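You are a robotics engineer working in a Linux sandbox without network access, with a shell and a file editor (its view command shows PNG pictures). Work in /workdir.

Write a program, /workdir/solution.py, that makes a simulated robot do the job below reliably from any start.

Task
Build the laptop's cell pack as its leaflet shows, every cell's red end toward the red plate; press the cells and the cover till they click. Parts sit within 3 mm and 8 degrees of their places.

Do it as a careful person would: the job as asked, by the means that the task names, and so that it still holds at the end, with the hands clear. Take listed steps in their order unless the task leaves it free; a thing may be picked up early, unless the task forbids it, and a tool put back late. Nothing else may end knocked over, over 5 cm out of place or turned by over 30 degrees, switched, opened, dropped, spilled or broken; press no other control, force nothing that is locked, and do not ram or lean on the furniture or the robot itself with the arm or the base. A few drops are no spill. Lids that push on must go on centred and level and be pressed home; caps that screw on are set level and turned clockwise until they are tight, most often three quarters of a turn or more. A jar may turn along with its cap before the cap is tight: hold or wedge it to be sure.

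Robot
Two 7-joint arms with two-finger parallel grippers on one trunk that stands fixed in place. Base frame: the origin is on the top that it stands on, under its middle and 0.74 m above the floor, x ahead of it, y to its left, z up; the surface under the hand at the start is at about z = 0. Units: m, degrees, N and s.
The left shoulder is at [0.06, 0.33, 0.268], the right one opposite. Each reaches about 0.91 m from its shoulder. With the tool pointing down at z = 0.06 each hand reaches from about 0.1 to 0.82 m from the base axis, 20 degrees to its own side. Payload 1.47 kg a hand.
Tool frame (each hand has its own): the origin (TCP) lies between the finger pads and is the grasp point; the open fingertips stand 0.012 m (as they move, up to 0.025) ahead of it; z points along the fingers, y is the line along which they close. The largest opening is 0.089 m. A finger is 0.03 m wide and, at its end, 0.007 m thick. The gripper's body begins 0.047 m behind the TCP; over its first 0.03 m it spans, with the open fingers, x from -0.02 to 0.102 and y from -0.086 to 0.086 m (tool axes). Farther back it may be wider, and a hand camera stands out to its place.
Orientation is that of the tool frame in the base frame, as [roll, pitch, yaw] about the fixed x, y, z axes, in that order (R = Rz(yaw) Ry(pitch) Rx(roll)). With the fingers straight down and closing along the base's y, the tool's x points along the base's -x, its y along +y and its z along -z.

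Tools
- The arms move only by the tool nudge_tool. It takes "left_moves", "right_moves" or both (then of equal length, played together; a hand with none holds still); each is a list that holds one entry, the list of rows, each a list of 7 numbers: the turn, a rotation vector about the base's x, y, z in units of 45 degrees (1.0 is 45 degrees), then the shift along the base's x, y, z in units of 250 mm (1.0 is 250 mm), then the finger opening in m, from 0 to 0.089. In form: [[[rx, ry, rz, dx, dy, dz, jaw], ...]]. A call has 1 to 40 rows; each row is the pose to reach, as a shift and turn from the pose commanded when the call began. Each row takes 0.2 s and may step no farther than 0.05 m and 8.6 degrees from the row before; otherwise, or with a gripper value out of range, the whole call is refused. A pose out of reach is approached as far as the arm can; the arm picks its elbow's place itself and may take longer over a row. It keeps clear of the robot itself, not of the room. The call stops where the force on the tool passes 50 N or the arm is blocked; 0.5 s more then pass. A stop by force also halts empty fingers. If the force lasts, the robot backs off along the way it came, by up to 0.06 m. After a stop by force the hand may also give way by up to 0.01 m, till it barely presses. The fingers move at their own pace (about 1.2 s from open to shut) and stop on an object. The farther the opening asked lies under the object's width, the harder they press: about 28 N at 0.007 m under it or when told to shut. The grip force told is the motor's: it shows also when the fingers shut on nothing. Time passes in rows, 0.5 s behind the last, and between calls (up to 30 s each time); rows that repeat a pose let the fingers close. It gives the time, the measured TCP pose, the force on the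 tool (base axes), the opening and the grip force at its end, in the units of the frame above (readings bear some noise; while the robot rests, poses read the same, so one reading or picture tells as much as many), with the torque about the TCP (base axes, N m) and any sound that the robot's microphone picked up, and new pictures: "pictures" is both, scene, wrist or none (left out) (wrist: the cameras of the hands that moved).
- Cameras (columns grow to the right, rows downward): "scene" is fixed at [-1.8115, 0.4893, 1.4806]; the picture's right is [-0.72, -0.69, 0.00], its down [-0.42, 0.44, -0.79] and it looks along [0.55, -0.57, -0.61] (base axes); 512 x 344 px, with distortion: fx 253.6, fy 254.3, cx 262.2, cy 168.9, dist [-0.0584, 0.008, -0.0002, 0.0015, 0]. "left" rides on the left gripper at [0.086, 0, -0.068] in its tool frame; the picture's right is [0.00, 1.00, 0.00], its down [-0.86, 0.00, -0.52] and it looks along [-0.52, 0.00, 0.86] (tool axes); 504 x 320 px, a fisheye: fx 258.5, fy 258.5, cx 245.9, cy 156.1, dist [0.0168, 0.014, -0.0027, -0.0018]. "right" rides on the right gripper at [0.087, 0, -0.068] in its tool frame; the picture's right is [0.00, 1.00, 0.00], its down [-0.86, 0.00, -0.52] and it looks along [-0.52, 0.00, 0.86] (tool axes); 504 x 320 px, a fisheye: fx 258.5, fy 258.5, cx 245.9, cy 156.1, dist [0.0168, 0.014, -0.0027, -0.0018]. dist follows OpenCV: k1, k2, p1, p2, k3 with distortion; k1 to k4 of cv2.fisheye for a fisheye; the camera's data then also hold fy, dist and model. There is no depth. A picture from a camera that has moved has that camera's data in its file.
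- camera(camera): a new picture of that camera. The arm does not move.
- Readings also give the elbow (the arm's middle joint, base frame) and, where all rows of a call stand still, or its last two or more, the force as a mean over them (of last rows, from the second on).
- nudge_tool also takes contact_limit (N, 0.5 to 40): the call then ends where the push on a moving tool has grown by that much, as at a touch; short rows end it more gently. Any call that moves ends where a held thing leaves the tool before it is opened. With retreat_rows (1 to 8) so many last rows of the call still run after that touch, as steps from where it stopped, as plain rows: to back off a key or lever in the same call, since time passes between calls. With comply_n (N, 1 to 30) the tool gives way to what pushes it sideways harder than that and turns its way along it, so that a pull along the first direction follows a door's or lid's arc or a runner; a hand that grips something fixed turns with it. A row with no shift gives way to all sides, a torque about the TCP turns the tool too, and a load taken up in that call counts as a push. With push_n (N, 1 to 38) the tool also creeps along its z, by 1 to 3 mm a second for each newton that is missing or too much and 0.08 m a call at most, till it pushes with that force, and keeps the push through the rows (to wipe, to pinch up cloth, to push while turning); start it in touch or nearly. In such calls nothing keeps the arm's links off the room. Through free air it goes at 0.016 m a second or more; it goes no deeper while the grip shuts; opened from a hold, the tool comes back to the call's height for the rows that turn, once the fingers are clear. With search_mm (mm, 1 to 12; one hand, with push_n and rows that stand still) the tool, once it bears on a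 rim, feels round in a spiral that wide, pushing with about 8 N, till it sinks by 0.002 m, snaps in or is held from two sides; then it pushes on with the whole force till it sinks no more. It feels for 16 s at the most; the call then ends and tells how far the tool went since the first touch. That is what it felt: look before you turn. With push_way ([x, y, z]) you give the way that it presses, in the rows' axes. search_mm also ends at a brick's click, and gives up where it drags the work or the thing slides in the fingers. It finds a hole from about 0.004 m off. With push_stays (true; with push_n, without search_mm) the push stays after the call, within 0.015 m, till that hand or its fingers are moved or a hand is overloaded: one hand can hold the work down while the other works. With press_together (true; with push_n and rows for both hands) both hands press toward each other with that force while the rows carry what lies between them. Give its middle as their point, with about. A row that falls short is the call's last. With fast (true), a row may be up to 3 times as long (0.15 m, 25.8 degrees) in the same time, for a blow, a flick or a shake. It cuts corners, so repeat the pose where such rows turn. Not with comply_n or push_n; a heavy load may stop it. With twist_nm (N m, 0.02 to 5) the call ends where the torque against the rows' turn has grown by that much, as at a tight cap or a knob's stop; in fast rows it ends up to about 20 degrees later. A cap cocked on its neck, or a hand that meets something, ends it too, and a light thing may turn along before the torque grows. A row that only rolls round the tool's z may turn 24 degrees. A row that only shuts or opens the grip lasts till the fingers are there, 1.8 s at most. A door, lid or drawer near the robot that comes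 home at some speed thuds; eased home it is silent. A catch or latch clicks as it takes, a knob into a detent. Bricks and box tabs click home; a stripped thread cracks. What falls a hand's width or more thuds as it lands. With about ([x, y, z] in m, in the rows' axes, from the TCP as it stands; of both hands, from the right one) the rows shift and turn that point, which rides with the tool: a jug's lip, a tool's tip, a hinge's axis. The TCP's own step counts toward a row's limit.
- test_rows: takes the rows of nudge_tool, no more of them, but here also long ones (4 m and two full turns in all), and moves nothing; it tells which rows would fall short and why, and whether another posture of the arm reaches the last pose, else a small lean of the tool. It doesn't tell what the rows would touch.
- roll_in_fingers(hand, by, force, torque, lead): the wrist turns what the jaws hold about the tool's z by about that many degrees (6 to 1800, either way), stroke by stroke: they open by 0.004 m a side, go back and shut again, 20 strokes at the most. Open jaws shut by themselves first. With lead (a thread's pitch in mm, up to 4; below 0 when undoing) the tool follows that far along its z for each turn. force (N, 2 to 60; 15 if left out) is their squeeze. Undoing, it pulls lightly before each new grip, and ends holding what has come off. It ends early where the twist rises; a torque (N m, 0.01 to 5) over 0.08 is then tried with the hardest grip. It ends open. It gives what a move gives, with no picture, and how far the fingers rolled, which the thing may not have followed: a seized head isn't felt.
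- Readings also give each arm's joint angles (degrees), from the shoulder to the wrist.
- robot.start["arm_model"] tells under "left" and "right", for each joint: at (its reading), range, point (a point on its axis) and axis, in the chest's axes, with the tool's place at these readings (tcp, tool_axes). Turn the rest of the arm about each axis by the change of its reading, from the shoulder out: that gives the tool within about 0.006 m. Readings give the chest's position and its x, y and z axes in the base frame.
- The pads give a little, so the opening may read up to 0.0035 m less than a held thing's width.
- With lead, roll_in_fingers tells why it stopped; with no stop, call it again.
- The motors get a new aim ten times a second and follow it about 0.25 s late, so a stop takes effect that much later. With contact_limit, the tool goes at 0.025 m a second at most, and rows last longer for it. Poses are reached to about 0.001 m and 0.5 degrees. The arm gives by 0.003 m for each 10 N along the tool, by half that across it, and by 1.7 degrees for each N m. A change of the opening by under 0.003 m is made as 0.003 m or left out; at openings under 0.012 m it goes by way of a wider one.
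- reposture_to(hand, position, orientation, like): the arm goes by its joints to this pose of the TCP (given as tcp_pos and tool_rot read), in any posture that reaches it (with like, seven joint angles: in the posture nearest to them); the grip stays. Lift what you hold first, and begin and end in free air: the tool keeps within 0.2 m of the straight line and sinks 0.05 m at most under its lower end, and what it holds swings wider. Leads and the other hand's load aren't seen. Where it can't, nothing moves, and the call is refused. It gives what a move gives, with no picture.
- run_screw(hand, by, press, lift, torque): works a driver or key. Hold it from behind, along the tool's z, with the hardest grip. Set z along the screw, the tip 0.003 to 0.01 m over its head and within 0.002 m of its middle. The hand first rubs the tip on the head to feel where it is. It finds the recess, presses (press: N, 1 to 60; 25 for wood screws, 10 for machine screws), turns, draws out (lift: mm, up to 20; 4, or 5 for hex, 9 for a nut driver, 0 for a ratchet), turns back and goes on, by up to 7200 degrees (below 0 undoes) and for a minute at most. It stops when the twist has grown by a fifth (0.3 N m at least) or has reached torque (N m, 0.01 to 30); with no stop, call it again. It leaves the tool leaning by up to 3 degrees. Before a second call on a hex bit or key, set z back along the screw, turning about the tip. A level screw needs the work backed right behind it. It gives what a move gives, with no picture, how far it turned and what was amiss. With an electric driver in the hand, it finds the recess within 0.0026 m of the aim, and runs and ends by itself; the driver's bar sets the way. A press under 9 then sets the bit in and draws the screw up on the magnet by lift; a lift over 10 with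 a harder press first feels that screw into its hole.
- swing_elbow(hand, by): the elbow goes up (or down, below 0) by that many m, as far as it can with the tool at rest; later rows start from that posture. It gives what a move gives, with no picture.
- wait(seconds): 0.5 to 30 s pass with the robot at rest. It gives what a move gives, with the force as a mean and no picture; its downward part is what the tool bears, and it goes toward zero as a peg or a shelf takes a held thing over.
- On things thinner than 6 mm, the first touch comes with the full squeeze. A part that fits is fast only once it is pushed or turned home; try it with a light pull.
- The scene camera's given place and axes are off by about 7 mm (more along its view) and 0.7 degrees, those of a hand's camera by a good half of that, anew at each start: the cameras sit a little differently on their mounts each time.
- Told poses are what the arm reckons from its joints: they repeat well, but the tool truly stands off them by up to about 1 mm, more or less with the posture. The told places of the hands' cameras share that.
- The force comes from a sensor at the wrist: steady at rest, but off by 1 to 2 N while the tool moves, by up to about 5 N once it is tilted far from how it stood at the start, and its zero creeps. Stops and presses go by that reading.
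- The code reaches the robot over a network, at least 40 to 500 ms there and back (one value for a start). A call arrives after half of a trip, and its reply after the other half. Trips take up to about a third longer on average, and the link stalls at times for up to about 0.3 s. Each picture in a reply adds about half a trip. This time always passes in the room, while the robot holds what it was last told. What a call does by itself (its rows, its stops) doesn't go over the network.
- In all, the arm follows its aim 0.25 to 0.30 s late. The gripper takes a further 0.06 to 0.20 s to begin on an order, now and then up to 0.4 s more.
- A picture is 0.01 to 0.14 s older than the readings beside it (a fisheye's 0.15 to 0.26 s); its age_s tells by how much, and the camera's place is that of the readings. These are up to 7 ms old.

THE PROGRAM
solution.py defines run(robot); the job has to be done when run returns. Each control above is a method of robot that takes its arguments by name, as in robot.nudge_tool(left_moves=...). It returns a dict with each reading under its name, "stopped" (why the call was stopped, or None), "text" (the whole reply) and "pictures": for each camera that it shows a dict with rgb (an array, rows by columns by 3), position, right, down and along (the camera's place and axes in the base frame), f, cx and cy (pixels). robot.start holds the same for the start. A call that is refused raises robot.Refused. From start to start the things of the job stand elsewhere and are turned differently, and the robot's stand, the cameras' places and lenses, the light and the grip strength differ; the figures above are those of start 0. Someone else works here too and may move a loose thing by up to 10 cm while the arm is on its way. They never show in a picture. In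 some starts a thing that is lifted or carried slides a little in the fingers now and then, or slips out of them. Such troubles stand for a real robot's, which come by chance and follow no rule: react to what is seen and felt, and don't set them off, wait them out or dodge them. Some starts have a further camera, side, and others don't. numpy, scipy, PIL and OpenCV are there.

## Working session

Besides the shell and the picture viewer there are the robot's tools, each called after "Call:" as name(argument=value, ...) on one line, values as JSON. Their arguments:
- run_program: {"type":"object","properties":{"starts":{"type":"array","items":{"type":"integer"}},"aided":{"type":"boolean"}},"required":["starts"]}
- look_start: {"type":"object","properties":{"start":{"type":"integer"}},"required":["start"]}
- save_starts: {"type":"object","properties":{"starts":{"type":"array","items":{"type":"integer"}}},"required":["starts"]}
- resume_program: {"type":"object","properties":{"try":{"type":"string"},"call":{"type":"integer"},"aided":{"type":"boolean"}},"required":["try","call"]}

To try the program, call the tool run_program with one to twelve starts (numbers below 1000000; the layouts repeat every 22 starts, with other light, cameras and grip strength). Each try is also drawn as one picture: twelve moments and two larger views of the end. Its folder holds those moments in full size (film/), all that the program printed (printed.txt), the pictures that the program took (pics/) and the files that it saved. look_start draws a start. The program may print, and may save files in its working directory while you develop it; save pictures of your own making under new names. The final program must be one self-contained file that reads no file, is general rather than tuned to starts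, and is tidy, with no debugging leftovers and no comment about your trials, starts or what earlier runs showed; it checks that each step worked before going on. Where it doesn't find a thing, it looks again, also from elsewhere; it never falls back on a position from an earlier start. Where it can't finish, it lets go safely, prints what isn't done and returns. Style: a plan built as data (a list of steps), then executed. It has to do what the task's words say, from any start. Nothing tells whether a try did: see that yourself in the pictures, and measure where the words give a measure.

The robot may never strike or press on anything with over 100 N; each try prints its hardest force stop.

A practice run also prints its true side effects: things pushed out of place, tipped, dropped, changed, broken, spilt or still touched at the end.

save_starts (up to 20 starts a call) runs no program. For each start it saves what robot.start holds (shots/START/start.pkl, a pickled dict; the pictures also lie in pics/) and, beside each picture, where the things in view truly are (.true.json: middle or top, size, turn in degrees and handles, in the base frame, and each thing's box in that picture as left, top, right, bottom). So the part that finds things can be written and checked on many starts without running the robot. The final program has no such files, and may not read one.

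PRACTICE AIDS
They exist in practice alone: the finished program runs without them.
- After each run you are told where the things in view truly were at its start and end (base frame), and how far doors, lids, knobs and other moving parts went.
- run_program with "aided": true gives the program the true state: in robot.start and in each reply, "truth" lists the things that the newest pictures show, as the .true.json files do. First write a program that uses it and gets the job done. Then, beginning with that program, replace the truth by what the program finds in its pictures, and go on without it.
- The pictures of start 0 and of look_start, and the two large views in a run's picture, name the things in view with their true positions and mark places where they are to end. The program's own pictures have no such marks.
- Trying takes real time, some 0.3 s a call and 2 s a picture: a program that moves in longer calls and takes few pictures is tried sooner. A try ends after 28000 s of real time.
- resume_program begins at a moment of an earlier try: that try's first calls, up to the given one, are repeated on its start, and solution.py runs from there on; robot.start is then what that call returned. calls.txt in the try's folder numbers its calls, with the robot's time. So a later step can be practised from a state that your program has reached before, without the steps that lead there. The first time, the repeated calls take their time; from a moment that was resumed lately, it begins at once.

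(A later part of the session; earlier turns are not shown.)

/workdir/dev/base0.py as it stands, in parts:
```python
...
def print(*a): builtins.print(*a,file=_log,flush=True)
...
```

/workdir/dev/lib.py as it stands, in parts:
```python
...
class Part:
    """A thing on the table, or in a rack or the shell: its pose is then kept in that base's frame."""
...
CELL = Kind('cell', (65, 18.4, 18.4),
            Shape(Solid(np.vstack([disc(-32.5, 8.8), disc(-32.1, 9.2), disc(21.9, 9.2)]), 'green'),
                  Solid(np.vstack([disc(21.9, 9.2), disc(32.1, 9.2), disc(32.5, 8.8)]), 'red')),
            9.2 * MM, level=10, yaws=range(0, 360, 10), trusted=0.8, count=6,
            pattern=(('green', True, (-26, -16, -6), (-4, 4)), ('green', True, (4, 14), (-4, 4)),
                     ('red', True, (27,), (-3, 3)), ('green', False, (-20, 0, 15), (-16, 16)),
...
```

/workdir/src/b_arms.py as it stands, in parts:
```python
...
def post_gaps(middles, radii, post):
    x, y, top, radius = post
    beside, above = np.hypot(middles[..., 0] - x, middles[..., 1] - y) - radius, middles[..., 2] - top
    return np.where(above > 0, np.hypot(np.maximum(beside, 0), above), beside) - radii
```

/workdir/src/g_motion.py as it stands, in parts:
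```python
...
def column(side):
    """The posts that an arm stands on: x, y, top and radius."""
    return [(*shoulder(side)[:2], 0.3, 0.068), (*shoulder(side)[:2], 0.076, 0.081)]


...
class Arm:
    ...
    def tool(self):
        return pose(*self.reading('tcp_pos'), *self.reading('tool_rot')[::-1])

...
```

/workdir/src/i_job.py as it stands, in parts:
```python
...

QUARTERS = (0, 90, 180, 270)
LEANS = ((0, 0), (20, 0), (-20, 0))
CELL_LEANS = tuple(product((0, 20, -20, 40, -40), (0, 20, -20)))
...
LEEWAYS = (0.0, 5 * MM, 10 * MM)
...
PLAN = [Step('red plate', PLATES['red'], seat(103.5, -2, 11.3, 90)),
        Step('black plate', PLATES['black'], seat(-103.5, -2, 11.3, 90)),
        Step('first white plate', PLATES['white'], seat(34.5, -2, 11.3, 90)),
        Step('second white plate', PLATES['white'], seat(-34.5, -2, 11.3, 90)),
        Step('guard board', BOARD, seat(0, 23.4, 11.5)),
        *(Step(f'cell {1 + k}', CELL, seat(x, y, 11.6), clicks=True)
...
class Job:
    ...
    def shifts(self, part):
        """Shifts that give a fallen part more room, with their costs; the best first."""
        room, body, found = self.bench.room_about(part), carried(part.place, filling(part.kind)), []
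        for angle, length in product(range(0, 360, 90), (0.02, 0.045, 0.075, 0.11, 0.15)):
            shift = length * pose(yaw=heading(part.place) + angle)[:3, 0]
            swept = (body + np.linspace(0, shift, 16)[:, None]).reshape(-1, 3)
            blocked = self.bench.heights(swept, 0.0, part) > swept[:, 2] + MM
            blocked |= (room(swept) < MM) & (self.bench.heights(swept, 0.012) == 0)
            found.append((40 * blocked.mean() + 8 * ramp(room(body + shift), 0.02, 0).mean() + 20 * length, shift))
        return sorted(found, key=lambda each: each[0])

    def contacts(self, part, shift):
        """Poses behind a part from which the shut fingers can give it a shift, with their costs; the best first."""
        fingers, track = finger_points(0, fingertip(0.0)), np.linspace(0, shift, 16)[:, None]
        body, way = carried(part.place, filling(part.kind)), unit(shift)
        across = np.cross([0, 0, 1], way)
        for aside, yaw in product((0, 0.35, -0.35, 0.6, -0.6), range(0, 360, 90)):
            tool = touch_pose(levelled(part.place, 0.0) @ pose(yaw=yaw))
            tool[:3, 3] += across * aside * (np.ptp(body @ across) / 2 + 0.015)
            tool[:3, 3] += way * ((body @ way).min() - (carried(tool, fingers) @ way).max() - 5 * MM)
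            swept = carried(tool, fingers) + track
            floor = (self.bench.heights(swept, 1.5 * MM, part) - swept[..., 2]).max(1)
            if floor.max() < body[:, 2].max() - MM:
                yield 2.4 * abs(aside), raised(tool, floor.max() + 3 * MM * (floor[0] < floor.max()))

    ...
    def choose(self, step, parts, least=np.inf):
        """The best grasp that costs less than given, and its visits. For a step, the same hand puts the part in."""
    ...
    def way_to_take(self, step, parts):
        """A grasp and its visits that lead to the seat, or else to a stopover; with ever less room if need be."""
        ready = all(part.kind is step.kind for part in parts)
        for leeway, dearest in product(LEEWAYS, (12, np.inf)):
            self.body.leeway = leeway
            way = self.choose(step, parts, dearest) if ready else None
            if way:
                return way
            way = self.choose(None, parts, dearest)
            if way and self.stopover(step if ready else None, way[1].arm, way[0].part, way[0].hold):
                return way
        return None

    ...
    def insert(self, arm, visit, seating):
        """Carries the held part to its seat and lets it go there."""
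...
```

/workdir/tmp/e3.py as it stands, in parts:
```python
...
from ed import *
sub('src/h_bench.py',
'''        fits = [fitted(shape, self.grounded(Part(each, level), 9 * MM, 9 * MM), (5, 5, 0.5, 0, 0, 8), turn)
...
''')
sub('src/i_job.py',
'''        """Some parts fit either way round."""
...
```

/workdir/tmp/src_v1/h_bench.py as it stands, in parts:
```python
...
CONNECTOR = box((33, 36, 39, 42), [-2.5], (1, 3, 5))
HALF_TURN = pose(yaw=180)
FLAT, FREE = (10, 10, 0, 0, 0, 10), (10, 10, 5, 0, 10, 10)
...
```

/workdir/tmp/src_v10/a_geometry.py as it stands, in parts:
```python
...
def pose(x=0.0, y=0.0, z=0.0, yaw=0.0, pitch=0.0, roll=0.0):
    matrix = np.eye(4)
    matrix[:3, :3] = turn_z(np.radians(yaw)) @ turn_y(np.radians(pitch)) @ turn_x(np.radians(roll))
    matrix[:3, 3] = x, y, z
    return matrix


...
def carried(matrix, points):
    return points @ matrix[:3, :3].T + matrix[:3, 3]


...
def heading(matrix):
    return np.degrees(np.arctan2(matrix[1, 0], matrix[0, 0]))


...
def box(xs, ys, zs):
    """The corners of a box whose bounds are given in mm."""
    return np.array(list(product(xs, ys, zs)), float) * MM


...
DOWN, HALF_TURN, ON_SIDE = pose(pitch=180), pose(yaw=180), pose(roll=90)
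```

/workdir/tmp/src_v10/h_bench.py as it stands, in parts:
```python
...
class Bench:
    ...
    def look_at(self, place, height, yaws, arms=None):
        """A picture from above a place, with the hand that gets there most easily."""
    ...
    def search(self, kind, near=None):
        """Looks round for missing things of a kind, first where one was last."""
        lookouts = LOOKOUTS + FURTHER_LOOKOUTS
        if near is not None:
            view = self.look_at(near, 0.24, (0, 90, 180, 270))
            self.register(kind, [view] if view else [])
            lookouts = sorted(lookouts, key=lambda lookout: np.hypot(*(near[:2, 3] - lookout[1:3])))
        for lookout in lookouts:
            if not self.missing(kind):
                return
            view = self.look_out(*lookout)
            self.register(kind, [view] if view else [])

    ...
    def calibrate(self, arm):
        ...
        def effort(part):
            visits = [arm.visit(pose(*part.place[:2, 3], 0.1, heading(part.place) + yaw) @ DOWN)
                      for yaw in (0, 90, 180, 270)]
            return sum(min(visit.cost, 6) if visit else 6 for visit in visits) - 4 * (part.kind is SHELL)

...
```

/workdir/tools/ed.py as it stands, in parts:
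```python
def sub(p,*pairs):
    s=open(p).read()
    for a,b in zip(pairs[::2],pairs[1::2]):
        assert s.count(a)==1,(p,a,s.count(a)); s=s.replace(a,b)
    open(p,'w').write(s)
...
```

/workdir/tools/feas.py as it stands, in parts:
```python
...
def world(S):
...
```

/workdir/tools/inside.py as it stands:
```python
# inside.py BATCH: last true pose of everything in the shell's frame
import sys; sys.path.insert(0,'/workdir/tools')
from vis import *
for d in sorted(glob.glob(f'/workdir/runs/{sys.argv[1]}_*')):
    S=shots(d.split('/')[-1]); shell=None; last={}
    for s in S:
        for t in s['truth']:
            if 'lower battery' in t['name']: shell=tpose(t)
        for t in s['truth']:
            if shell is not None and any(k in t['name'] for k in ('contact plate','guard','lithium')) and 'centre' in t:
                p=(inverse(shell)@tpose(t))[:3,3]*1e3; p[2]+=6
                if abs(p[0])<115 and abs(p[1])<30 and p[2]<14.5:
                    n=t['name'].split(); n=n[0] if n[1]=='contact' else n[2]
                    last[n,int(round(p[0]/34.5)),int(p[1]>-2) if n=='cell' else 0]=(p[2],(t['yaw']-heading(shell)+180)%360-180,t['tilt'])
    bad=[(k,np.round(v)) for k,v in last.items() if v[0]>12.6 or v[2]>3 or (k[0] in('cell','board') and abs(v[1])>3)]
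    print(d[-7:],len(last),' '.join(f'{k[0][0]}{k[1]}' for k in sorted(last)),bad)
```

```bash
cd /workdir && python3 - <<'E'
import sys; sys.path.insert(0,'tools')
from ed import *
sub('src/i_job.py',"QUARTERS = (0, 90, 180, 270)\n","","product(range(0, 360, 90), (0.02","product(QUARTERS, (0.02","-0.6), range(0, 360, 90))","-0.6), QUARTERS)")
sub('src/h_bench.py',"self.look_at(near, 0.24, (0, 90, 180, 270))","self.look_at(near, 0.24, QUARTERS)",
'''heading(part.place) + yaw) @ DOWN)
                      for yaw in (0, 90, 180, 270)]''','''heading(part.place) + yaw) @ DOWN) for yaw in QUARTERS]''')
E
sed -n 70,125p src/a_geometry.py | grep -n "HALF_TURN\|DOWN\|ON_SIDE"; grep -n "for yaw in QUARTERS\]" src/h_bench.py | awk '{print length($0)}'
sed -i 's/^HALF_TURN = /QUARTERS = (0, 90, 180, 270)\nHALF_TURN = /' src/a_geometry.py; grep -n -B3 -A3 QUARTERS src/a_geometry.py; tools/build.sh; python3 tools/unused.py
cat > tmp/v5.py <<'E'
import sys; sys.path.insert(0,'/workdir/tools')
from feas import *
job,T=world(19); b=job.bench; b.parts=[b.shell]
for r,ang in product((.088,.097,.105,.12,.135),(10,55,100,-40)):
    out=[]; t0=time.time()
    for rel in (0,30,60,90,135):
        p=pose(.06,-.33,.0092,ang)@pose(r,0,0,rel)
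        if post_gaps(carried(p,box((-32,0,32),[0],[0])),.0092,column('right')[1]).min()<-.004: out.append('      -      '); continue
        c=Part(CELL,p)
        for lee in LEEWAYS:
            job.body.leeway=lee
            w=job.choose(PLAN[10],[c],12); tag='D'
            if not w: w=job.choose(None,[c],12); tag='s'
            if not w: w=job.choose(PLAN[10],[c]); tag='!D'
            if not w: w=job.choose(None,[c]); tag='!s'
            if w: break
        out.append('%s%s%s g%.1f v%.1f <%.0f %.0f>'%(tag,'E' if w[0].opening>.06 else '','L%.0f'%(lee*1e3) if lee else '',w[0].cost,w[1].cost,*np.degrees(w[0].tool[2,:2])) if w else 'NONE')
    print(r,ang,' | '.join(out),'%.0fs'%(time.time()-t0),flush=True)
E
python3 tmp/v5.py
```

```text
49:DOWN, HALF_TURN, ON_SIDE = pose(pitch=180), pose(yaw=180), pose(roll=90)
121
unused globally: ['_', 'run']
undefined: {'QUARTERS'}
long: [] blank3: 0Traceback (most recent call last):
  File "/workdir/tmp/v5.py", line 12, in <module>
    w=job.choose(PLAN[10],[c],12); tag='D'
  File "/workdir/dev/lib.py", line 1964, in choose
    grasps = sorted((grasp for part in parts for grasp in self.grasps(part)), key=lambda grasp: grasp.cost)
  File "/workdir/dev/lib.py", line 1964, in <genexpr>
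    grasps = sorted((grasp for part in parts for grasp in self.grasps(part)), key=lambda grasp: grasp.cost)
                                                          ~~~~~~~~~~~^^^^^^
  File "/workdir/dev/lib.py", line 1866, in upright_grasps
    for turn, offset, lean, spare in product(QUARTERS, handling.offsets, handling.leans, handling.openings):
                                             ^^^^^^^^
NameError: name 'QUARTERS' is not defined
```

```bash
cd /workdir && sed -i 's/^DOWN, HALF_TURN, ON_SIDE = .*/&\nQUARTERS = (0, 90, 180, 270)/' src/a_geometry.py && tools/build.sh; python3 tools/unused.py; python3 tmp/v5.py
```

```text
unused globally: ['_', 'run']
undefined: set()
long: [] blank3: 0
0.088 10       -       |       -       |       -       | sEL5 g6.5 v4.4 <-20 0> |       -       9s
0.088 55       -       |       -       |       -       | sEL5 g6.5 v3.8 <-20 0> |       -       9s
0.088 100       -       |       -       |       -       | sEL5 g6.5 v4.0 <-20 0> |       -       9s
0.088 -40       -       |       -       |       -       | !sEL5 g6.5 v6.7 <-20 0> |       -       11s
0.097 10       -       |       -       |       -       | sE g6.5 v4.0 <-20 0> |       -       2s
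0.097 55       -       |       -       |       -       | sE g6.5 v3.3 <-20 0> |       -       2s
0.097 100       -       |       -       |       -       | sE g6.5 v3.6 <-20 0> |       -       2s
0.097 -40       -       |       -       |       -       | !sE g6.5 v6.2 <-20 0> |       -       5s
0.105 10       -       |       -       | !D g11.2 v4.0 <20 18> | sE g3.7 v4.2 <-20 0> |       -       6s
0.105 55       -       |       -       | !D g11.2 v4.3 <20 18> | sE g3.7 v3.5 <-20 0> |       -       7s
0.105 100       -       |       -       | !D g11.2 v4.1 <-20 -18> | sE g3.7 v3.8 <-20 0> |       -       7s
0.105 -40       -       |       -       | !D g11.2 v4.7 <20 18> | sE g3.7 v6.4 <-20 0> |       -       5s
0.12 10 D g2.7 v2.9 <-20 0> | D g2.7 v3.3 <-20 0> | sE g3.7 v5.6 <-20 0> | sE g3.7 v3.1 <-20 0> | D g5.8 v3.3 <-0 -20> 7s
0.12 55 D g2.7 v2.1 <-20 0> | D g2.7 v3.6 <-20 0> | sE g3.7 v3.5 <-20 0> | sE g3.7 v2.3 <-20 0> | D g5.8 v3.5 <-0 -20> 7s
0.12 100 D g2.7 v4.1 <-20 0> | D g2.7 v2.9 <-20 0> | sE g3.7 v4.3 <-20 0> | sE g3.7 v3.9 <-20 0> | D g5.8 v2.9 <-0 -20> 7s
0.12 -40 D g2.7 v4.2 <-20 0> | D g2.7 v5.3 <-20 0> | sE g3.7 v6.3 <-20 0> | sE g3.7 v4.4 <-20 0> | D g5.8 v5.2 <-0 -20> 7s
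0.135 10 D g1.7 v3.3 <-0 0> | D g1.7 v2.9 <-0 0> | D g5.5 v3.6 <20 0> | D g5.0 v4.3 <-0 20> | D g1.7 v4.2 <-0 0> 5s
0.135 55 D g1.7 v2.5 <-0 0> | D g1.7 v2.4 <-0 0> | D g4.1 v3.3 <-0 20> | D g5.0 v3.7 <-0 20> | D g1.7 v3.2 <-0 0> 4s
0.135 100 D g1.7 v2.7 <-0 0> | D g0.8 v2.8 <-0 0> | D g4.1 v4.1 <-0 -20> | D g5.0 v4.1 <-0 -20> | D g1.7 v3.2 <-0 0> 4s
0.135 -40 D g2.7 v3.2 <-20 0> | D g2.7 v3.4 <-20 0> | D g4.1 v5.3 <-0 -20> | D g5.0 v5.0 <-0 -20> | D g2.7 v5.4 <-20 0> 6s
```

```bash
cd /workdir && sed -i 's/product(LEEWAYS, (12, np.inf))/product(LEEWAYS, (12, 16, np.inf))/' src/i_job.py && tools/build.sh dev dev/main.py && grep -n -A14 "def way_to_take" solution.py
```

```text
2004:    def way_to_take(self, step, parts):
2005-        """A grasp and its visits that lead to the seat, or else to a stopover; with ever less room if need be."""
2006-        ready = all(part.kind is step.kind for part in parts)
2007-        for leeway, dearest in product(LEEWAYS, (12, 16, np.inf)):
2008-            self.body.leeway = leeway
2009-            way = self.choose(step, parts, dearest) if ready else None
2010-            if way:
2011-                return way
2012-            way = self.choose(None, parts, dearest)
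2013-            if way and self.stopover(step if ready else None, way[1].arm, way[0].part, way[0].hold):
2014-                return way
2015-        return None
2016-
2017-    # -- handling
2018-
```

Call:
run_program(starts=[63,66,41,68,69,70], aided=true)

```text
start 63: the program ran to its end; ended at 1044 s after 490 calls; force stops 0; side effects: none; picture: runs/053_start63/film.png
truly, at the start (base frame, m): lower battery shell middle [0.266, -0.129, 0.006], turned -88.0 degrees; black contact plate middle [0.362, 0.105, 0.014], turned -94.0 degrees; white contact plate middle [0.368, 0.185, 0.014], turned -94.0 degrees; white contact plate middle [0.359, 0.065, 0.014], turned -94.0 degrees; red contact plate middle [0.365, 0.145, 0.014], turned -94.0 degrees; green guard board middle [0.364, -0.345, 0.014], turned -71.0 degrees; green lithium cell middle [0.08, 0.19, 0.009], turned -40.0 degrees; green lithium cell middle [0.12, 0.091, 0.009], turned 103.0 degrees; green lithium cell middle [0.458, 0.062, 0.009], turned -68.0 degrees; green lithium cell middle [0.449, -0.145, 0.009], turned 105.0 degrees; green lithium cell middle [0.15, -0.048, 0.009], turned -135.0 degrees; green lithium cell middle [0.16, -0.308, 0.009], turned -106.0 degrees; battery cover middle [0.351, -0.093, 0.01], turned -88.0 degrees; pink board rack middle [0.364, -0.345, 0.006], turned -71.0 degrees; pink plate rack middle [0.363, 0.125, 0.006], turned -94.0 degrees; pink cell rest middle [0.258, -0.34, 0.004], turned -90.0 degrees
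truly, at the end (base frame, m): battery cover middle [0.266, -0.132, 0.015], turned -88.0 degrees; pink cell rest middle [0.258, 0.1, 0.004], turned -90.0 degrees; pink plate rack middle [0.363, 0.125, 0.006], turned -95.0 degrees; battery leaflet middle [0.635, -0.022, 0.133], turned -94.0 degrees
black plate: the left hand was stopped in row 1 (left hand): the held thing left the tool; the commanded pose is now the measured one
cell 5: the right arm was stopped on its way: stopped (right hand): the held thing left the tool; the commanded pose is now the measured one
The pack is built.

start 66: the program ran to its end; ended at 1349 s after 571 calls; force stops 0; side effects: none; picture: runs/053_start66/film.png
truly, at the start (base frame, m): lower battery shell middle [0.269, 0.011, 0.006], turned -93.0 degrees; black contact plate middle [0.363, 0.212, 0.014], turned -90.0 degrees; white contact plate middle [0.363, 0.292, 0.014], turned -90.0 degrees; white contact plate middle [0.363, 0.172, 0.014], turned -90.0 degrees; red contact plate middle [0.363, 0.252, 0.014], turned -90.0 degrees; green guard board middle [0.327, -0.215, 0.014], turned -58.0 degrees; green lithium cell middle [0.536, 0.34, 0.009], turned -125.0 degrees; green lithium cell middle [0.151, 0.108, 0.009], turned 179.0 degrees; green lithium cell middle [0.453, 0.134, 0.009], turned -39.0 degrees; green lithium cell middle [0.091, -0.215, 0.009], turned -35.0 degrees; green lithium cell middle [0.119, -0.254, 0.009], turned 2.0 degrees; green lithium cell middle [0.466, -0.062, 0.009], turned -98.0 degrees; battery cover middle [0.359, 0.026, 0.01], turned -87.0 degrees; pink plate rack middle [0.363, 0.232, 0.006], turned -90.0 degrees; pink cell rest middle [0.258, 0.25,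 0.004], turned -90.0 degrees; battery leaflet middle [0.633, 0.036, 0.133], turned -87.0 degrees
truly, at the end (base frame, m): lower battery shell middle [0.27, 0.013, 0.006], turned -94.0 degrees; green lithium cell middle [0.261, 0.082, 0.012], turned -93.0 degrees; battery cover middle [0.27, 0.013, 0.015], turned -94.0 degrees; pink board rack middle [0.327, -0.215, 0.006], turned -58.0 degrees; letter y keycap middle [0.326, -0.352, 0.006], turned 80.0 degrees; letter m keycap middle [0.274, -0.352, 0.006], turned -105.0 degrees; letter c keycap middle [0.322, -0.406, 0.006], turned -96.0 degrees; letter r keycap middle [0.222, -0.352, 0.006], turned -78.0 degrees; letter d keycap middle [0.271, -0.406, 0.006], turned -70.0 degrees; enter keycap middle [0.369, -0.463, 0.006], turned -84.0 degrees; seven keycap middle [0.22, -0.406, 0.006], turned -170.0 degrees; pink cell rest middle [0.171, -0.129, 0.004], turned -90.0 degrees
second white plate: the left hand was stopped in row 1 (left hand): the held thing left the tool; the commanded pose is now the measured one
cell 4: the left arm was stopped on its way: stopped (left hand): the held thing left the tool; the commanded pose is now the measured one
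cell 6: the cell is not between the fingers
cell 6: the left hand was stopped in row 3 (left hand): the held thing left the tool; the commanded pose is now the measured one
cell 6: the cell is not between the fingers
cell 6: the cell is not between the fingers
cell 6: the cell is not between the fingers
cell 6: the cell is not between the fingers
cell 6: the cell is not between the fingers
cell 6: the cell is not between the fingers
cell 6: the cell is not between the fingers
cell 6: the right hand was stopped in row 2 (right hand): the held thing left the tool; the commanded pose is now the measured one
cover: the cover has slipped out
The pack is built.

start 41: the program ran to its end; ended at 888 s after 414 calls; force stops 0; side effects: none; picture: runs/053_start41/film.png
truly, at the start (base frame, m): lower battery shell middle [0.266, -0.129, 0.006], turned -88.0 degrees; black contact plate middle [0.362, 0.105, 0.014], turned -94.0 degrees; white contact plate middle [0.368, 0.185, 0.014], turned -94.0 degrees; white contact plate middle [0.359, 0.065, 0.014], turned -94.0 degrees; red contact plate middle [0.365, 0.145, 0.014], turned -94.0 degrees; green guard board middle [0.364, -0.345, 0.014], turned -71.0 degrees; green lithium cell middle [0.08, 0.19, 0.009], turned -40.0 degrees; green lithium cell middle [0.12, 0.091, 0.009], turned 103.0 degrees; green lithium cell middle [0.458, 0.062, 0.009], turned -68.0 degrees; green lithium cell middle [0.449, -0.145, 0.009], turned 105.0 degrees; green lithium cell middle [0.15, -0.048, 0.009], turned -135.0 degrees; green lithium cell middle [0.16, -0.308, 0.009], turned -106.0 degrees; battery cover middle [0.351, -0.093, 0.01], turned -88.0 degrees; pink board rack middle [0.364, -0.345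, 0.006], turned -71.0 degrees; pink plate rack middle [0.363, 0.125, 0.006], turned -94.0 degrees; pink cell rest middle [0.258, -0.34, 0.004], turned -90.0 degrees
truly, at the end (base frame, m): lower battery shell middle [0.266, -0.132, 0.006], turned -89.0 degrees; battery cover middle [0.266, -0.132, 0.015], turned -89.0 degrees; pink cell rest middle [0.258, 0.1, 0.004], turned -90.0 degrees; pink plate rack middle [0.363, 0.125, 0.006], turned -94.0 degrees; seven keycap middle [0.22, -0.556, 0.006], turned -170.0 degrees; letter d keycap middle [0.271, -0.556, 0.006], turned -70.0 degrees; letter r keycap middle [0.222, -0.502, 0.006], turned -78.0 degrees; blue desk keyboard middle [0.272, -0.75, 0.013], turned -90.0 degrees; letter m keycap middle [0.274, -0.502, 0.006], turned -105.0 degrees; letter c keycap middle [0.322, -0.556, 0.006], turned -96.0 degrees; enter keycap middle [0.369, -0.613, 0.006], turned -84.0 degrees; letter y keycap middle [0.326, -0.502, 0.006], turned 80.0 degrees; space bar middle [0.367, -0.726, 0.006], turned -92.0 degrees; battery leaflet middle [0.635, -0.022, 0.133], turned -94.0 degrees
cell 6: the right hand was stopped in row 2 (right hand): the held thing left the tool; the commanded pose is now the measured one
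The pack is built.

start 68: the program ran to its end; ended at 802 s after 427 calls; force stops 0; side effects: none; picture: runs/053_start68/film.png
truly, at the start (base frame, m): lower battery shell middle [0.213, 0.35, 0.006], turned -98.0 degrees; black contact plate middle [0.358, 0.498, 0.014], turned -87.0 degrees; white contact plate middle [0.354, 0.578, 0.014], turned -87.0 degrees; white contact plate middle [0.36, 0.458, 0.014], turned -87.0 degrees; red contact plate middle [0.356, 0.538, 0.014], turned -87.0 degrees; green guard board middle [0.354, 0.102, 0.014], turned -98.0 degrees; green lithium cell middle [0.17, 0.54, 0.009], turned -18.0 degrees; green lithium cell middle [0.457, 0.525, 0.009], turned -18.0 degrees; green lithium cell middle [0.481, 0.331, 0.009], turned -65.0 degrees; green lithium cell middle [0.337, 0.224, 0.009], turned 17.0 degrees; green lithium cell middle [0.143, 0.151, 0.009], turned -124.0 degrees; green lithium cell middle [0.226, 0.229, 0.009], turned -5.0 degrees; battery cover middle [0.466, 0.07, 0.01], turned -94.0 degrees; pink board rack middle [0.354, 0.102, 0.006], turned -98.0 degrees; letter y keycap middle [0.326, -0.052, 0.006], turned 80.0 degrees; pink cell rest middle [0.263, 0.109, 0.004], turned -90.0 degrees
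truly, at the end (base frame, m): lower battery shell middle [0.249, 0.361, 0.006], turned -90.0 degrees; black contact plate middle [0.248, 0.464, 0.011], turned -90.0 degrees; white contact plate middle [0.247, 0.395, 0.011], turned -90.0 degrees; white contact plate middle [0.247, 0.327, 0.011], turned -91.0 degrees; red contact plate middle [0.247, 0.257, 0.011], turned -90.0 degrees; green guard board middle [0.273, 0.361, 0.012], turned -90.0 degrees; green lithium cell middle [0.237, 0.361, 0.012], turned -90.0 degrees; green lithium cell middle [0.259, 0.43, 0.012], turned -90.0 degrees; green lithium cell middle [0.237, 0.43, 0.012], turned -90.0 degrees; green lithium cell middle [0.259, 0.361, 0.012], turned -90.0 degrees; green lithium cell middle [0.259, 0.292, 0.012], turned -90.0 degrees; green lithium cell middle [0.237, 0.292, 0.012], turned -90.0 degrees; battery cover middle [0.249, 0.361, 0.015], turned -90.0 degrees
shell: the shell is not where it was
cell 4: the fingers do not get down beside the cell
The pack is built.

start 69: the program ran to its end; ended at 772 s after 379 calls; force stops 0; side effects: none; picture: runs/053_start69/film.png
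truly, at the start (base frame, m): lower battery shell middle [0.164, 0.032, 0.006], turned -114.0 degrees; black contact plate middle [0.373, 0.241, 0.014], turned -71.0 degrees; white contact plate middle [0.348, 0.317, 0.014], turned -71.0 degrees; white contact plate middle [0.386, 0.203, 0.014], turned -71.0 degrees; red contact plate middle [0.361, 0.279, 0.014], turned -71.0 degrees; green guard board middle [0.427, -0.135, 0.014], turned -90.0 degrees; green lithium cell middle [0.232, 0.372, 0.009], turned -26.0 degrees; green lithium cell middle [0.493, 0.265, 0.009], turned 88.0 degrees; green lithium cell middle [0.436, 0.004, 0.009], turned -153.0 degrees; green lithium cell middle [0.154, -0.186, 0.009], turned 16.0 degrees; green lithium cell middle [0.421, -0.312, 0.009], turned -95.0 degrees; green lithium cell middle [0.35, -0.202, 0.009], turned -20.0 degrees; battery cover middle [0.311, 0.039, 0.01], turned -88.0 degrees; battery leaflet middle [0.612, -0.089, 0.133], turned -94.0 degrees; pink board rack middle [0.427, -0.135, 0.006], turned -90.0 degrees; pink plate rack middle [0.367, 0.26, 0.006], turned -71.0 degrees
truly, at the end (base frame, m): lower battery shell middle [0.163, 0.035, 0.006], turned -114.0 degrees; black contact plate middle [0.203, 0.13, 0.011], turned -114.0 degrees; white contact plate middle [0.147, 0.004, 0.011], turned -114.0 degrees; green guard board middle [0.185, 0.025, 0.012], turned -114.0 degrees; green lithium cell middle [0.18, 0.103, 0.012], turned -114.0 degrees; green lithium cell middle [0.172, 0.031, 0.012], turned -114.0 degrees; green lithium cell middle [0.144, -0.032, 0.012], turned -114.0 degrees; green lithium cell middle [0.152, 0.04, 0.012], turned -114.0 degrees; green lithium cell middle [0.124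, -0.023, 0.012], turned -114.0 degrees; green lithium cell middle [0.2, 0.094, 0.012], turned -114.0 degrees; battery cover middle [0.163, 0.035, 0.015], turned -114.0 degrees; pink cell rest middle [0.258, -0.19, 0.004], turned -90.0 degrees; pink board rack middle [0.427, -0.135, 0.006], turned -90.0 degrees; pink plate rack middle [0.367, 0.26, 0.006], turned -71.0 degrees; pink cell rest middle [0.258, 0.25, 0.004], turned -90.0 degrees; battery leaflet middle [0.612, -0.089, 0.133], turned -94.0 degrees
The pack is built.

start 70: the program ran to its end; ended at 890 s after 518 calls; force stops 0; side effects: none; picture: runs/053_start70/film.png
truly, at the start (base frame, m): lower battery shell middle [0.257, 0.334, 0.006], turned -81.0 degrees; black contact plate middle [0.356, 0.544, 0.014], turned -96.0 degrees; white contact plate middle [0.364, 0.624, 0.014], turned -96.0 degrees; white contact plate middle [0.352, 0.505, 0.014], turned -96.0 degrees; red contact plate middle [0.36, 0.584, 0.014], turned -96.0 degrees; green guard board middle [0.401, 0.124, 0.014], turned -117.0 degrees; green lithium cell middle [0.521, 0.517, 0.009], turned -151.0 degrees; green lithium cell middle [0.163, 0.457, 0.009], turned 62.0 degrees; green lithium cell middle [0.444, 0.378, 0.009], turned 71.0 degrees; green lithium cell middle [0.106, 0.013, 0.009], turned 119.0 degrees; green lithium cell middle [0.166, 0.23, 0.009], turned 117.0 degrees; green lithium cell middle [0.156, 0.136, 0.009], turned -167.0 degrees; battery cover middle [0.366, 0.332, 0.01], turned -96.0 degrees; pink plate rack middle [0.358, 0.564, 0.006], turned -96.0 degrees; pink board rack middle [0.401, 0.124, 0.006], turned -117.0 degrees; pink cell rest middle [0.258, 0.55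, 0.004], turned -90.0 degrees
truly, at the end (base frame, m): lower battery shell middle [0.255, 0.336, 0.006], turned -81.0 degrees; black contact plate middle [0.237, 0.439, 0.011], turned -81.0 degrees; white contact plate middle [0.247, 0.37, 0.011], turned -80.0 degrees; white contact plate middle [0.259, 0.301, 0.011], turned -81.0 degrees; red contact plate middle [0.27, 0.233, 0.011], turned -81.0 degrees; green guard board middle [0.279, 0.34, 0.012], turned -81.0 degrees; green lithium cell middle [0.254, 0.406, 0.012], turned -81.0 degrees; green lithium cell middle [0.243, 0.334, 0.012], turned -80.0 degrees; green lithium cell middle [0.265, 0.338, 0.012], turned -81.0 degrees; green lithium cell middle [0.232, 0.402, 0.012], turned -81.0 degrees; green lithium cell middle [0.254, 0.266, 0.012], turned -81.0 degrees; green lithium cell middle [0.276, 0.27, 0.012], turned -81.0 degrees; battery cover middle [0.255, 0.336, 0.015], turned -81.0 degrees
guard board: the guard board does not go in
The pack is built.
```

```bash
cd /workdir && sed -i 's/or v\[2\]>3 or/or (3<v[2]<177 and k[0]!="cell") or/' tools/inside.py && python3 tools/inside.py 053; for r in 053_start63 053_start41; do awk '/== STEP cell 6/{f=1} /== STEP cover/{f=0} f' runs/$r/log.txt | grep 'TROUBLE in t\|TROUBLE in m\| take\|leeway\|lay_down\|insert' | cut -c1-130 | uniq | tail -8; echo; done;  awk '/== STEP cell 6/{f=1} /== STEP cover/{f=0} f' runs/053_start66/log.txt | grep -B3 'TROUBLE in t\|TROUBLE in m' | grep -v 'STOP [0-9]' | cut -c1-130 | head -30; awk '/== STEP cell 6/{f=1} /== STEP cover/{f=0} f' runs/053_start66/log.txt | grep ' take\|lay_down\|insert' | cut -c1-130
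```

```text
start41 11 b-3 b0 c-2 c-2 c0 c0 c2 c2 r3 w-1 w1 []
start63 11 b-3 b0 c-2 c-2 c0 c0 c2 c2 r3 w-1 w1 []
start66 11 b-3 b0 c-2 c-2 c0 c0 c2 c2 r3 w-1 w1 []
start68 11 b-3 b0 c-2 c-2 c0 c0 c2 c2 r3 w-1 w1 []
start69 11 b-3 b0 c-2 c-2 c0 c0 c2 c2 r3 w-1 w1 []
start70 11 b-3 b0 c-2 c-2 c0 c0 c2 c2 r3 w-1 w1 []
 take cell (49.2 231.0 9.2|131.2) left grasp (-21.1 11.9 25.1|-0.0) lean 37 15 open 27 cost 11.7 4.3 []
 lay_down
 take cell (444.2 -17.9 9.0|-88.6) left grasp (0.0 0.0 20.5|-0.0) lean -0 0 open 36 cost 0.0 0.4 ['0.2']
 insert

 take cell (158.2 -306.5 9.2|-105.8) right grasp (-29.4 10.0 25.9|-0.0) lean 20 18 open 27 cost 14.0 4.0 ['0.5']
!! TROUBLE in move : the right hand was stopped in row 2 (right hand): the held thing left the tool; the commanded pose is now the
 take cell (161.8 -314.6 9.2|-76.7) left grasp (0.0 5.8 16.0|90.0) lean -20 0 open 83 cost 3.7 4.6 []
 lay_down
 take cell (444.1 -23.3 9.2|92.0) left grasp (0.0 0.0 20.5|-0.0) lean -0 0 open 36 cost 0.0 0.5 ['0.4']
 insert

  #363 t764 nud l d[0. 0. 0.] r0.0 n1 -> [ 149.8 -244.2   41.2] g8.0 F[-0.1  1.6  2.5]  STOP stopped in row 1 (left hand): the hel
  #364 t765 nud l d[0. 0. 0.] r0.0 n1 -> [ 149.7 -244.1   40.9] g26.9 F[-0.3  1.5  1.5]  
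!! TROUBLE in take : the cell is not between the fingers
--
  #373 t792 nud l d[0. 0. 0.] r0.0 n1 -> [ 147.9 -250.7   36.7] g16.8 F[-0.5  2.3  4.2]  
  #374 t793 nud l d[ 0.42 -0.37 16.65] r0.3 n4 -> [ 147.5 -250.3   46.4] g2.1 F[-0.1  1.6  1.6]  STOP stopped in row 3 (left hand)
!! TROUBLE in move : the left hand was stopped in row 3 (left hand): the held thing left the tool; the commanded pose is now the m
--
  #389 t839 nud l d[  0.   0. -20.] r0.0 n7 lim4 -> [ 158.5 -250.2   34.4] g26.5 F[-1.   1.5  2.9]  
  #390 t840 nud l d[0. 0. 0.] r0.0 n1 -> [ 159.9 -251.    36.8] g7.6 F[0.2 1.8 6.5]  
  #391 t842 nud l d[0. 0. 0.] r0.0 n1 -> [ 158.8 -249.8   34. ] g27.3 F[-0.7  1.4  2.8]  
!! TROUBLE in take : the cell is not between the fingers
--
  #401 t880 nud r d[  0.   0. -20.] r0.0 n7 lim4 -> [ 158.3 -254.3   34.7] g26.9 F[ 0.5 -0.3  1.6]  
  #402 t882 nud r d[0. 0. 0.] r0.0 n1 -> [ 161.1 -252.8   36.7] g0.0 F[3.7 0.8 7.2]  
  #403 t884 nud r d[0. 0. 0.] r0.0 n1 -> [ 160.9 -252.8   36.8] g26.9 F[ 0.3 -0.4  1.3]  
!! TROUBLE in take : the cell is not between the fingers
--
  #411 t914 nud r d[0. 0. 0.] r0.0 n1 -> [ 160.3 -251.6   36.4] g8.0 F[ 0.6 -0.3  1.4]  STOP stopped in row 1 (right hand): the he
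  #412 t915 nud r d[0. 0. 0.] r0.0 n1 -> [ 160.2 -251.5   36.4] g26.9 F[ 0.4 -0.3  1.4]  
!! TROUBLE in take : the cell is not between the fingers
--
  #422 t949 nud l d[ -0.03   0.   -20.  ] r0.1 n7 lim4 -> [ 156.7 -254.    34.3] g27.3 F[-1.3  1.4  3.1]  
  #423 t951 nud l d[0. 0. 0.] r0.0 n1 -> [ 158.3 -254.8   36.5] g7.6 F[-0.6  1.9  6.3]  
  #424 t952 nud l d[0. 0. 0.] r0.0 n1 -> [ 156.2 -253.6   34.4] g26.5 F[-1.3  1.8  3.2]  
!! TROUBLE in take : the cell is not between the fingers
--
  #431 t992 nud l d[  0.   0. -20.] r0.0 n7 lim4 -> [ 156.  -257.3   35.3] g35.7 F[-1.3  1.6  3.6]  
  #432 t993 nud l d[0. 0. 0.] r0.0 n1 -> [ 157.1 -258.1   37. ] g7.6 F[-0.3  1.4  6. ]  
  #433 t995 nud l d[0. 0. 0.] r0.0 n1 -> [ 156.2 -256.9   35.3] g36.3 F[-1.3  1.6  3.4]  
 take cell (117.9 -251.3 9.2|2.2) left grasp (29.4 10.0 25.9|-0.0) lean -20 18 open 27 cost 14.0 3.4 ['0.5']
!! TROUBLE in take : the cell is not between the fingers
 take cell (118.3 -254.0 9.2|2.2) left grasp (29.4 10.0 25.9|-180.0) lean 20 -18 open 27 cost 14.0 3.6 ['0.5']
 take cell (118.0 -259.9 9.2|-2.3) left grasp (41.1 11.9 25.1|-180.0) lean 37 -15 open 27 cost 21.4 2.9 []
!! TROUBLE in take : the cell is not between the fingers
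 take cell (117.2 -260.4 9.2|-2.0) right grasp (41.1 11.9 25.1|-180.0) lean 37 -15 open 27 cost 21.4 3.8 []
!! TROUBLE in take : the cell is not between the fingers
 take cell (115.9 -261.6 9.2|-6.6) right grasp (41.1 11.9 25.1|-180.0) lean 37 -15 open 27 cost 21.4 10.4 []
!! TROUBLE in take : the cell is not between the fingers
 take cell (114.7 -259.2 9.2|-7.9) left grasp (41.1 11.9 25.1|-180.0) lean 37 -15 open 27 cost 21.4 11.1 []
!! TROUBLE in take : the cell is not between the fingers
 take cell (113.7 -258.1 9.2|-11.2) left grasp (42.1 12.5 26.3|-180.0) lean 37 -15 open 36 cost 21.5 16.7 []
!! TROUBLE in take : the cell is not between the fingers
 take cell (111.9 -259.9 9.2|-13.4) right grasp (42.1 12.5 26.3|-180.0) lean 37 -15 open 36 cost 21.5 17.8 []
!! TROUBLE in take : the cell is not between the fingers
 take cell (111.1 -260.5 9.2|-14.5) right grasp (41.1 11.9 25.1|-180.0) lean 37 -15 open 27 cost 21.4 23.4 []
!! TROUBLE in take : the cell is not between the fingers
 take cell (108.3 -255.6 9.2|-18.3) left grasp (0.0 15.8 16.0|90.0) lean -20 0 open 83 cost 6.5 7.6 []
 lay_down
 take cell (444.4 54.2 10.2|86.4) right grasp (0.0 0.0 20.5|-0.0) lean -0 0 open 36 cost 0.0 0.6 ['0.4']
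 take cell (444.6 53.6 9.2|87.4) right grasp (0.0 0.0 20.5|-0.0) lean -0 0 open 36 cost 0.0 0.3 ['0.4']
 insert
```

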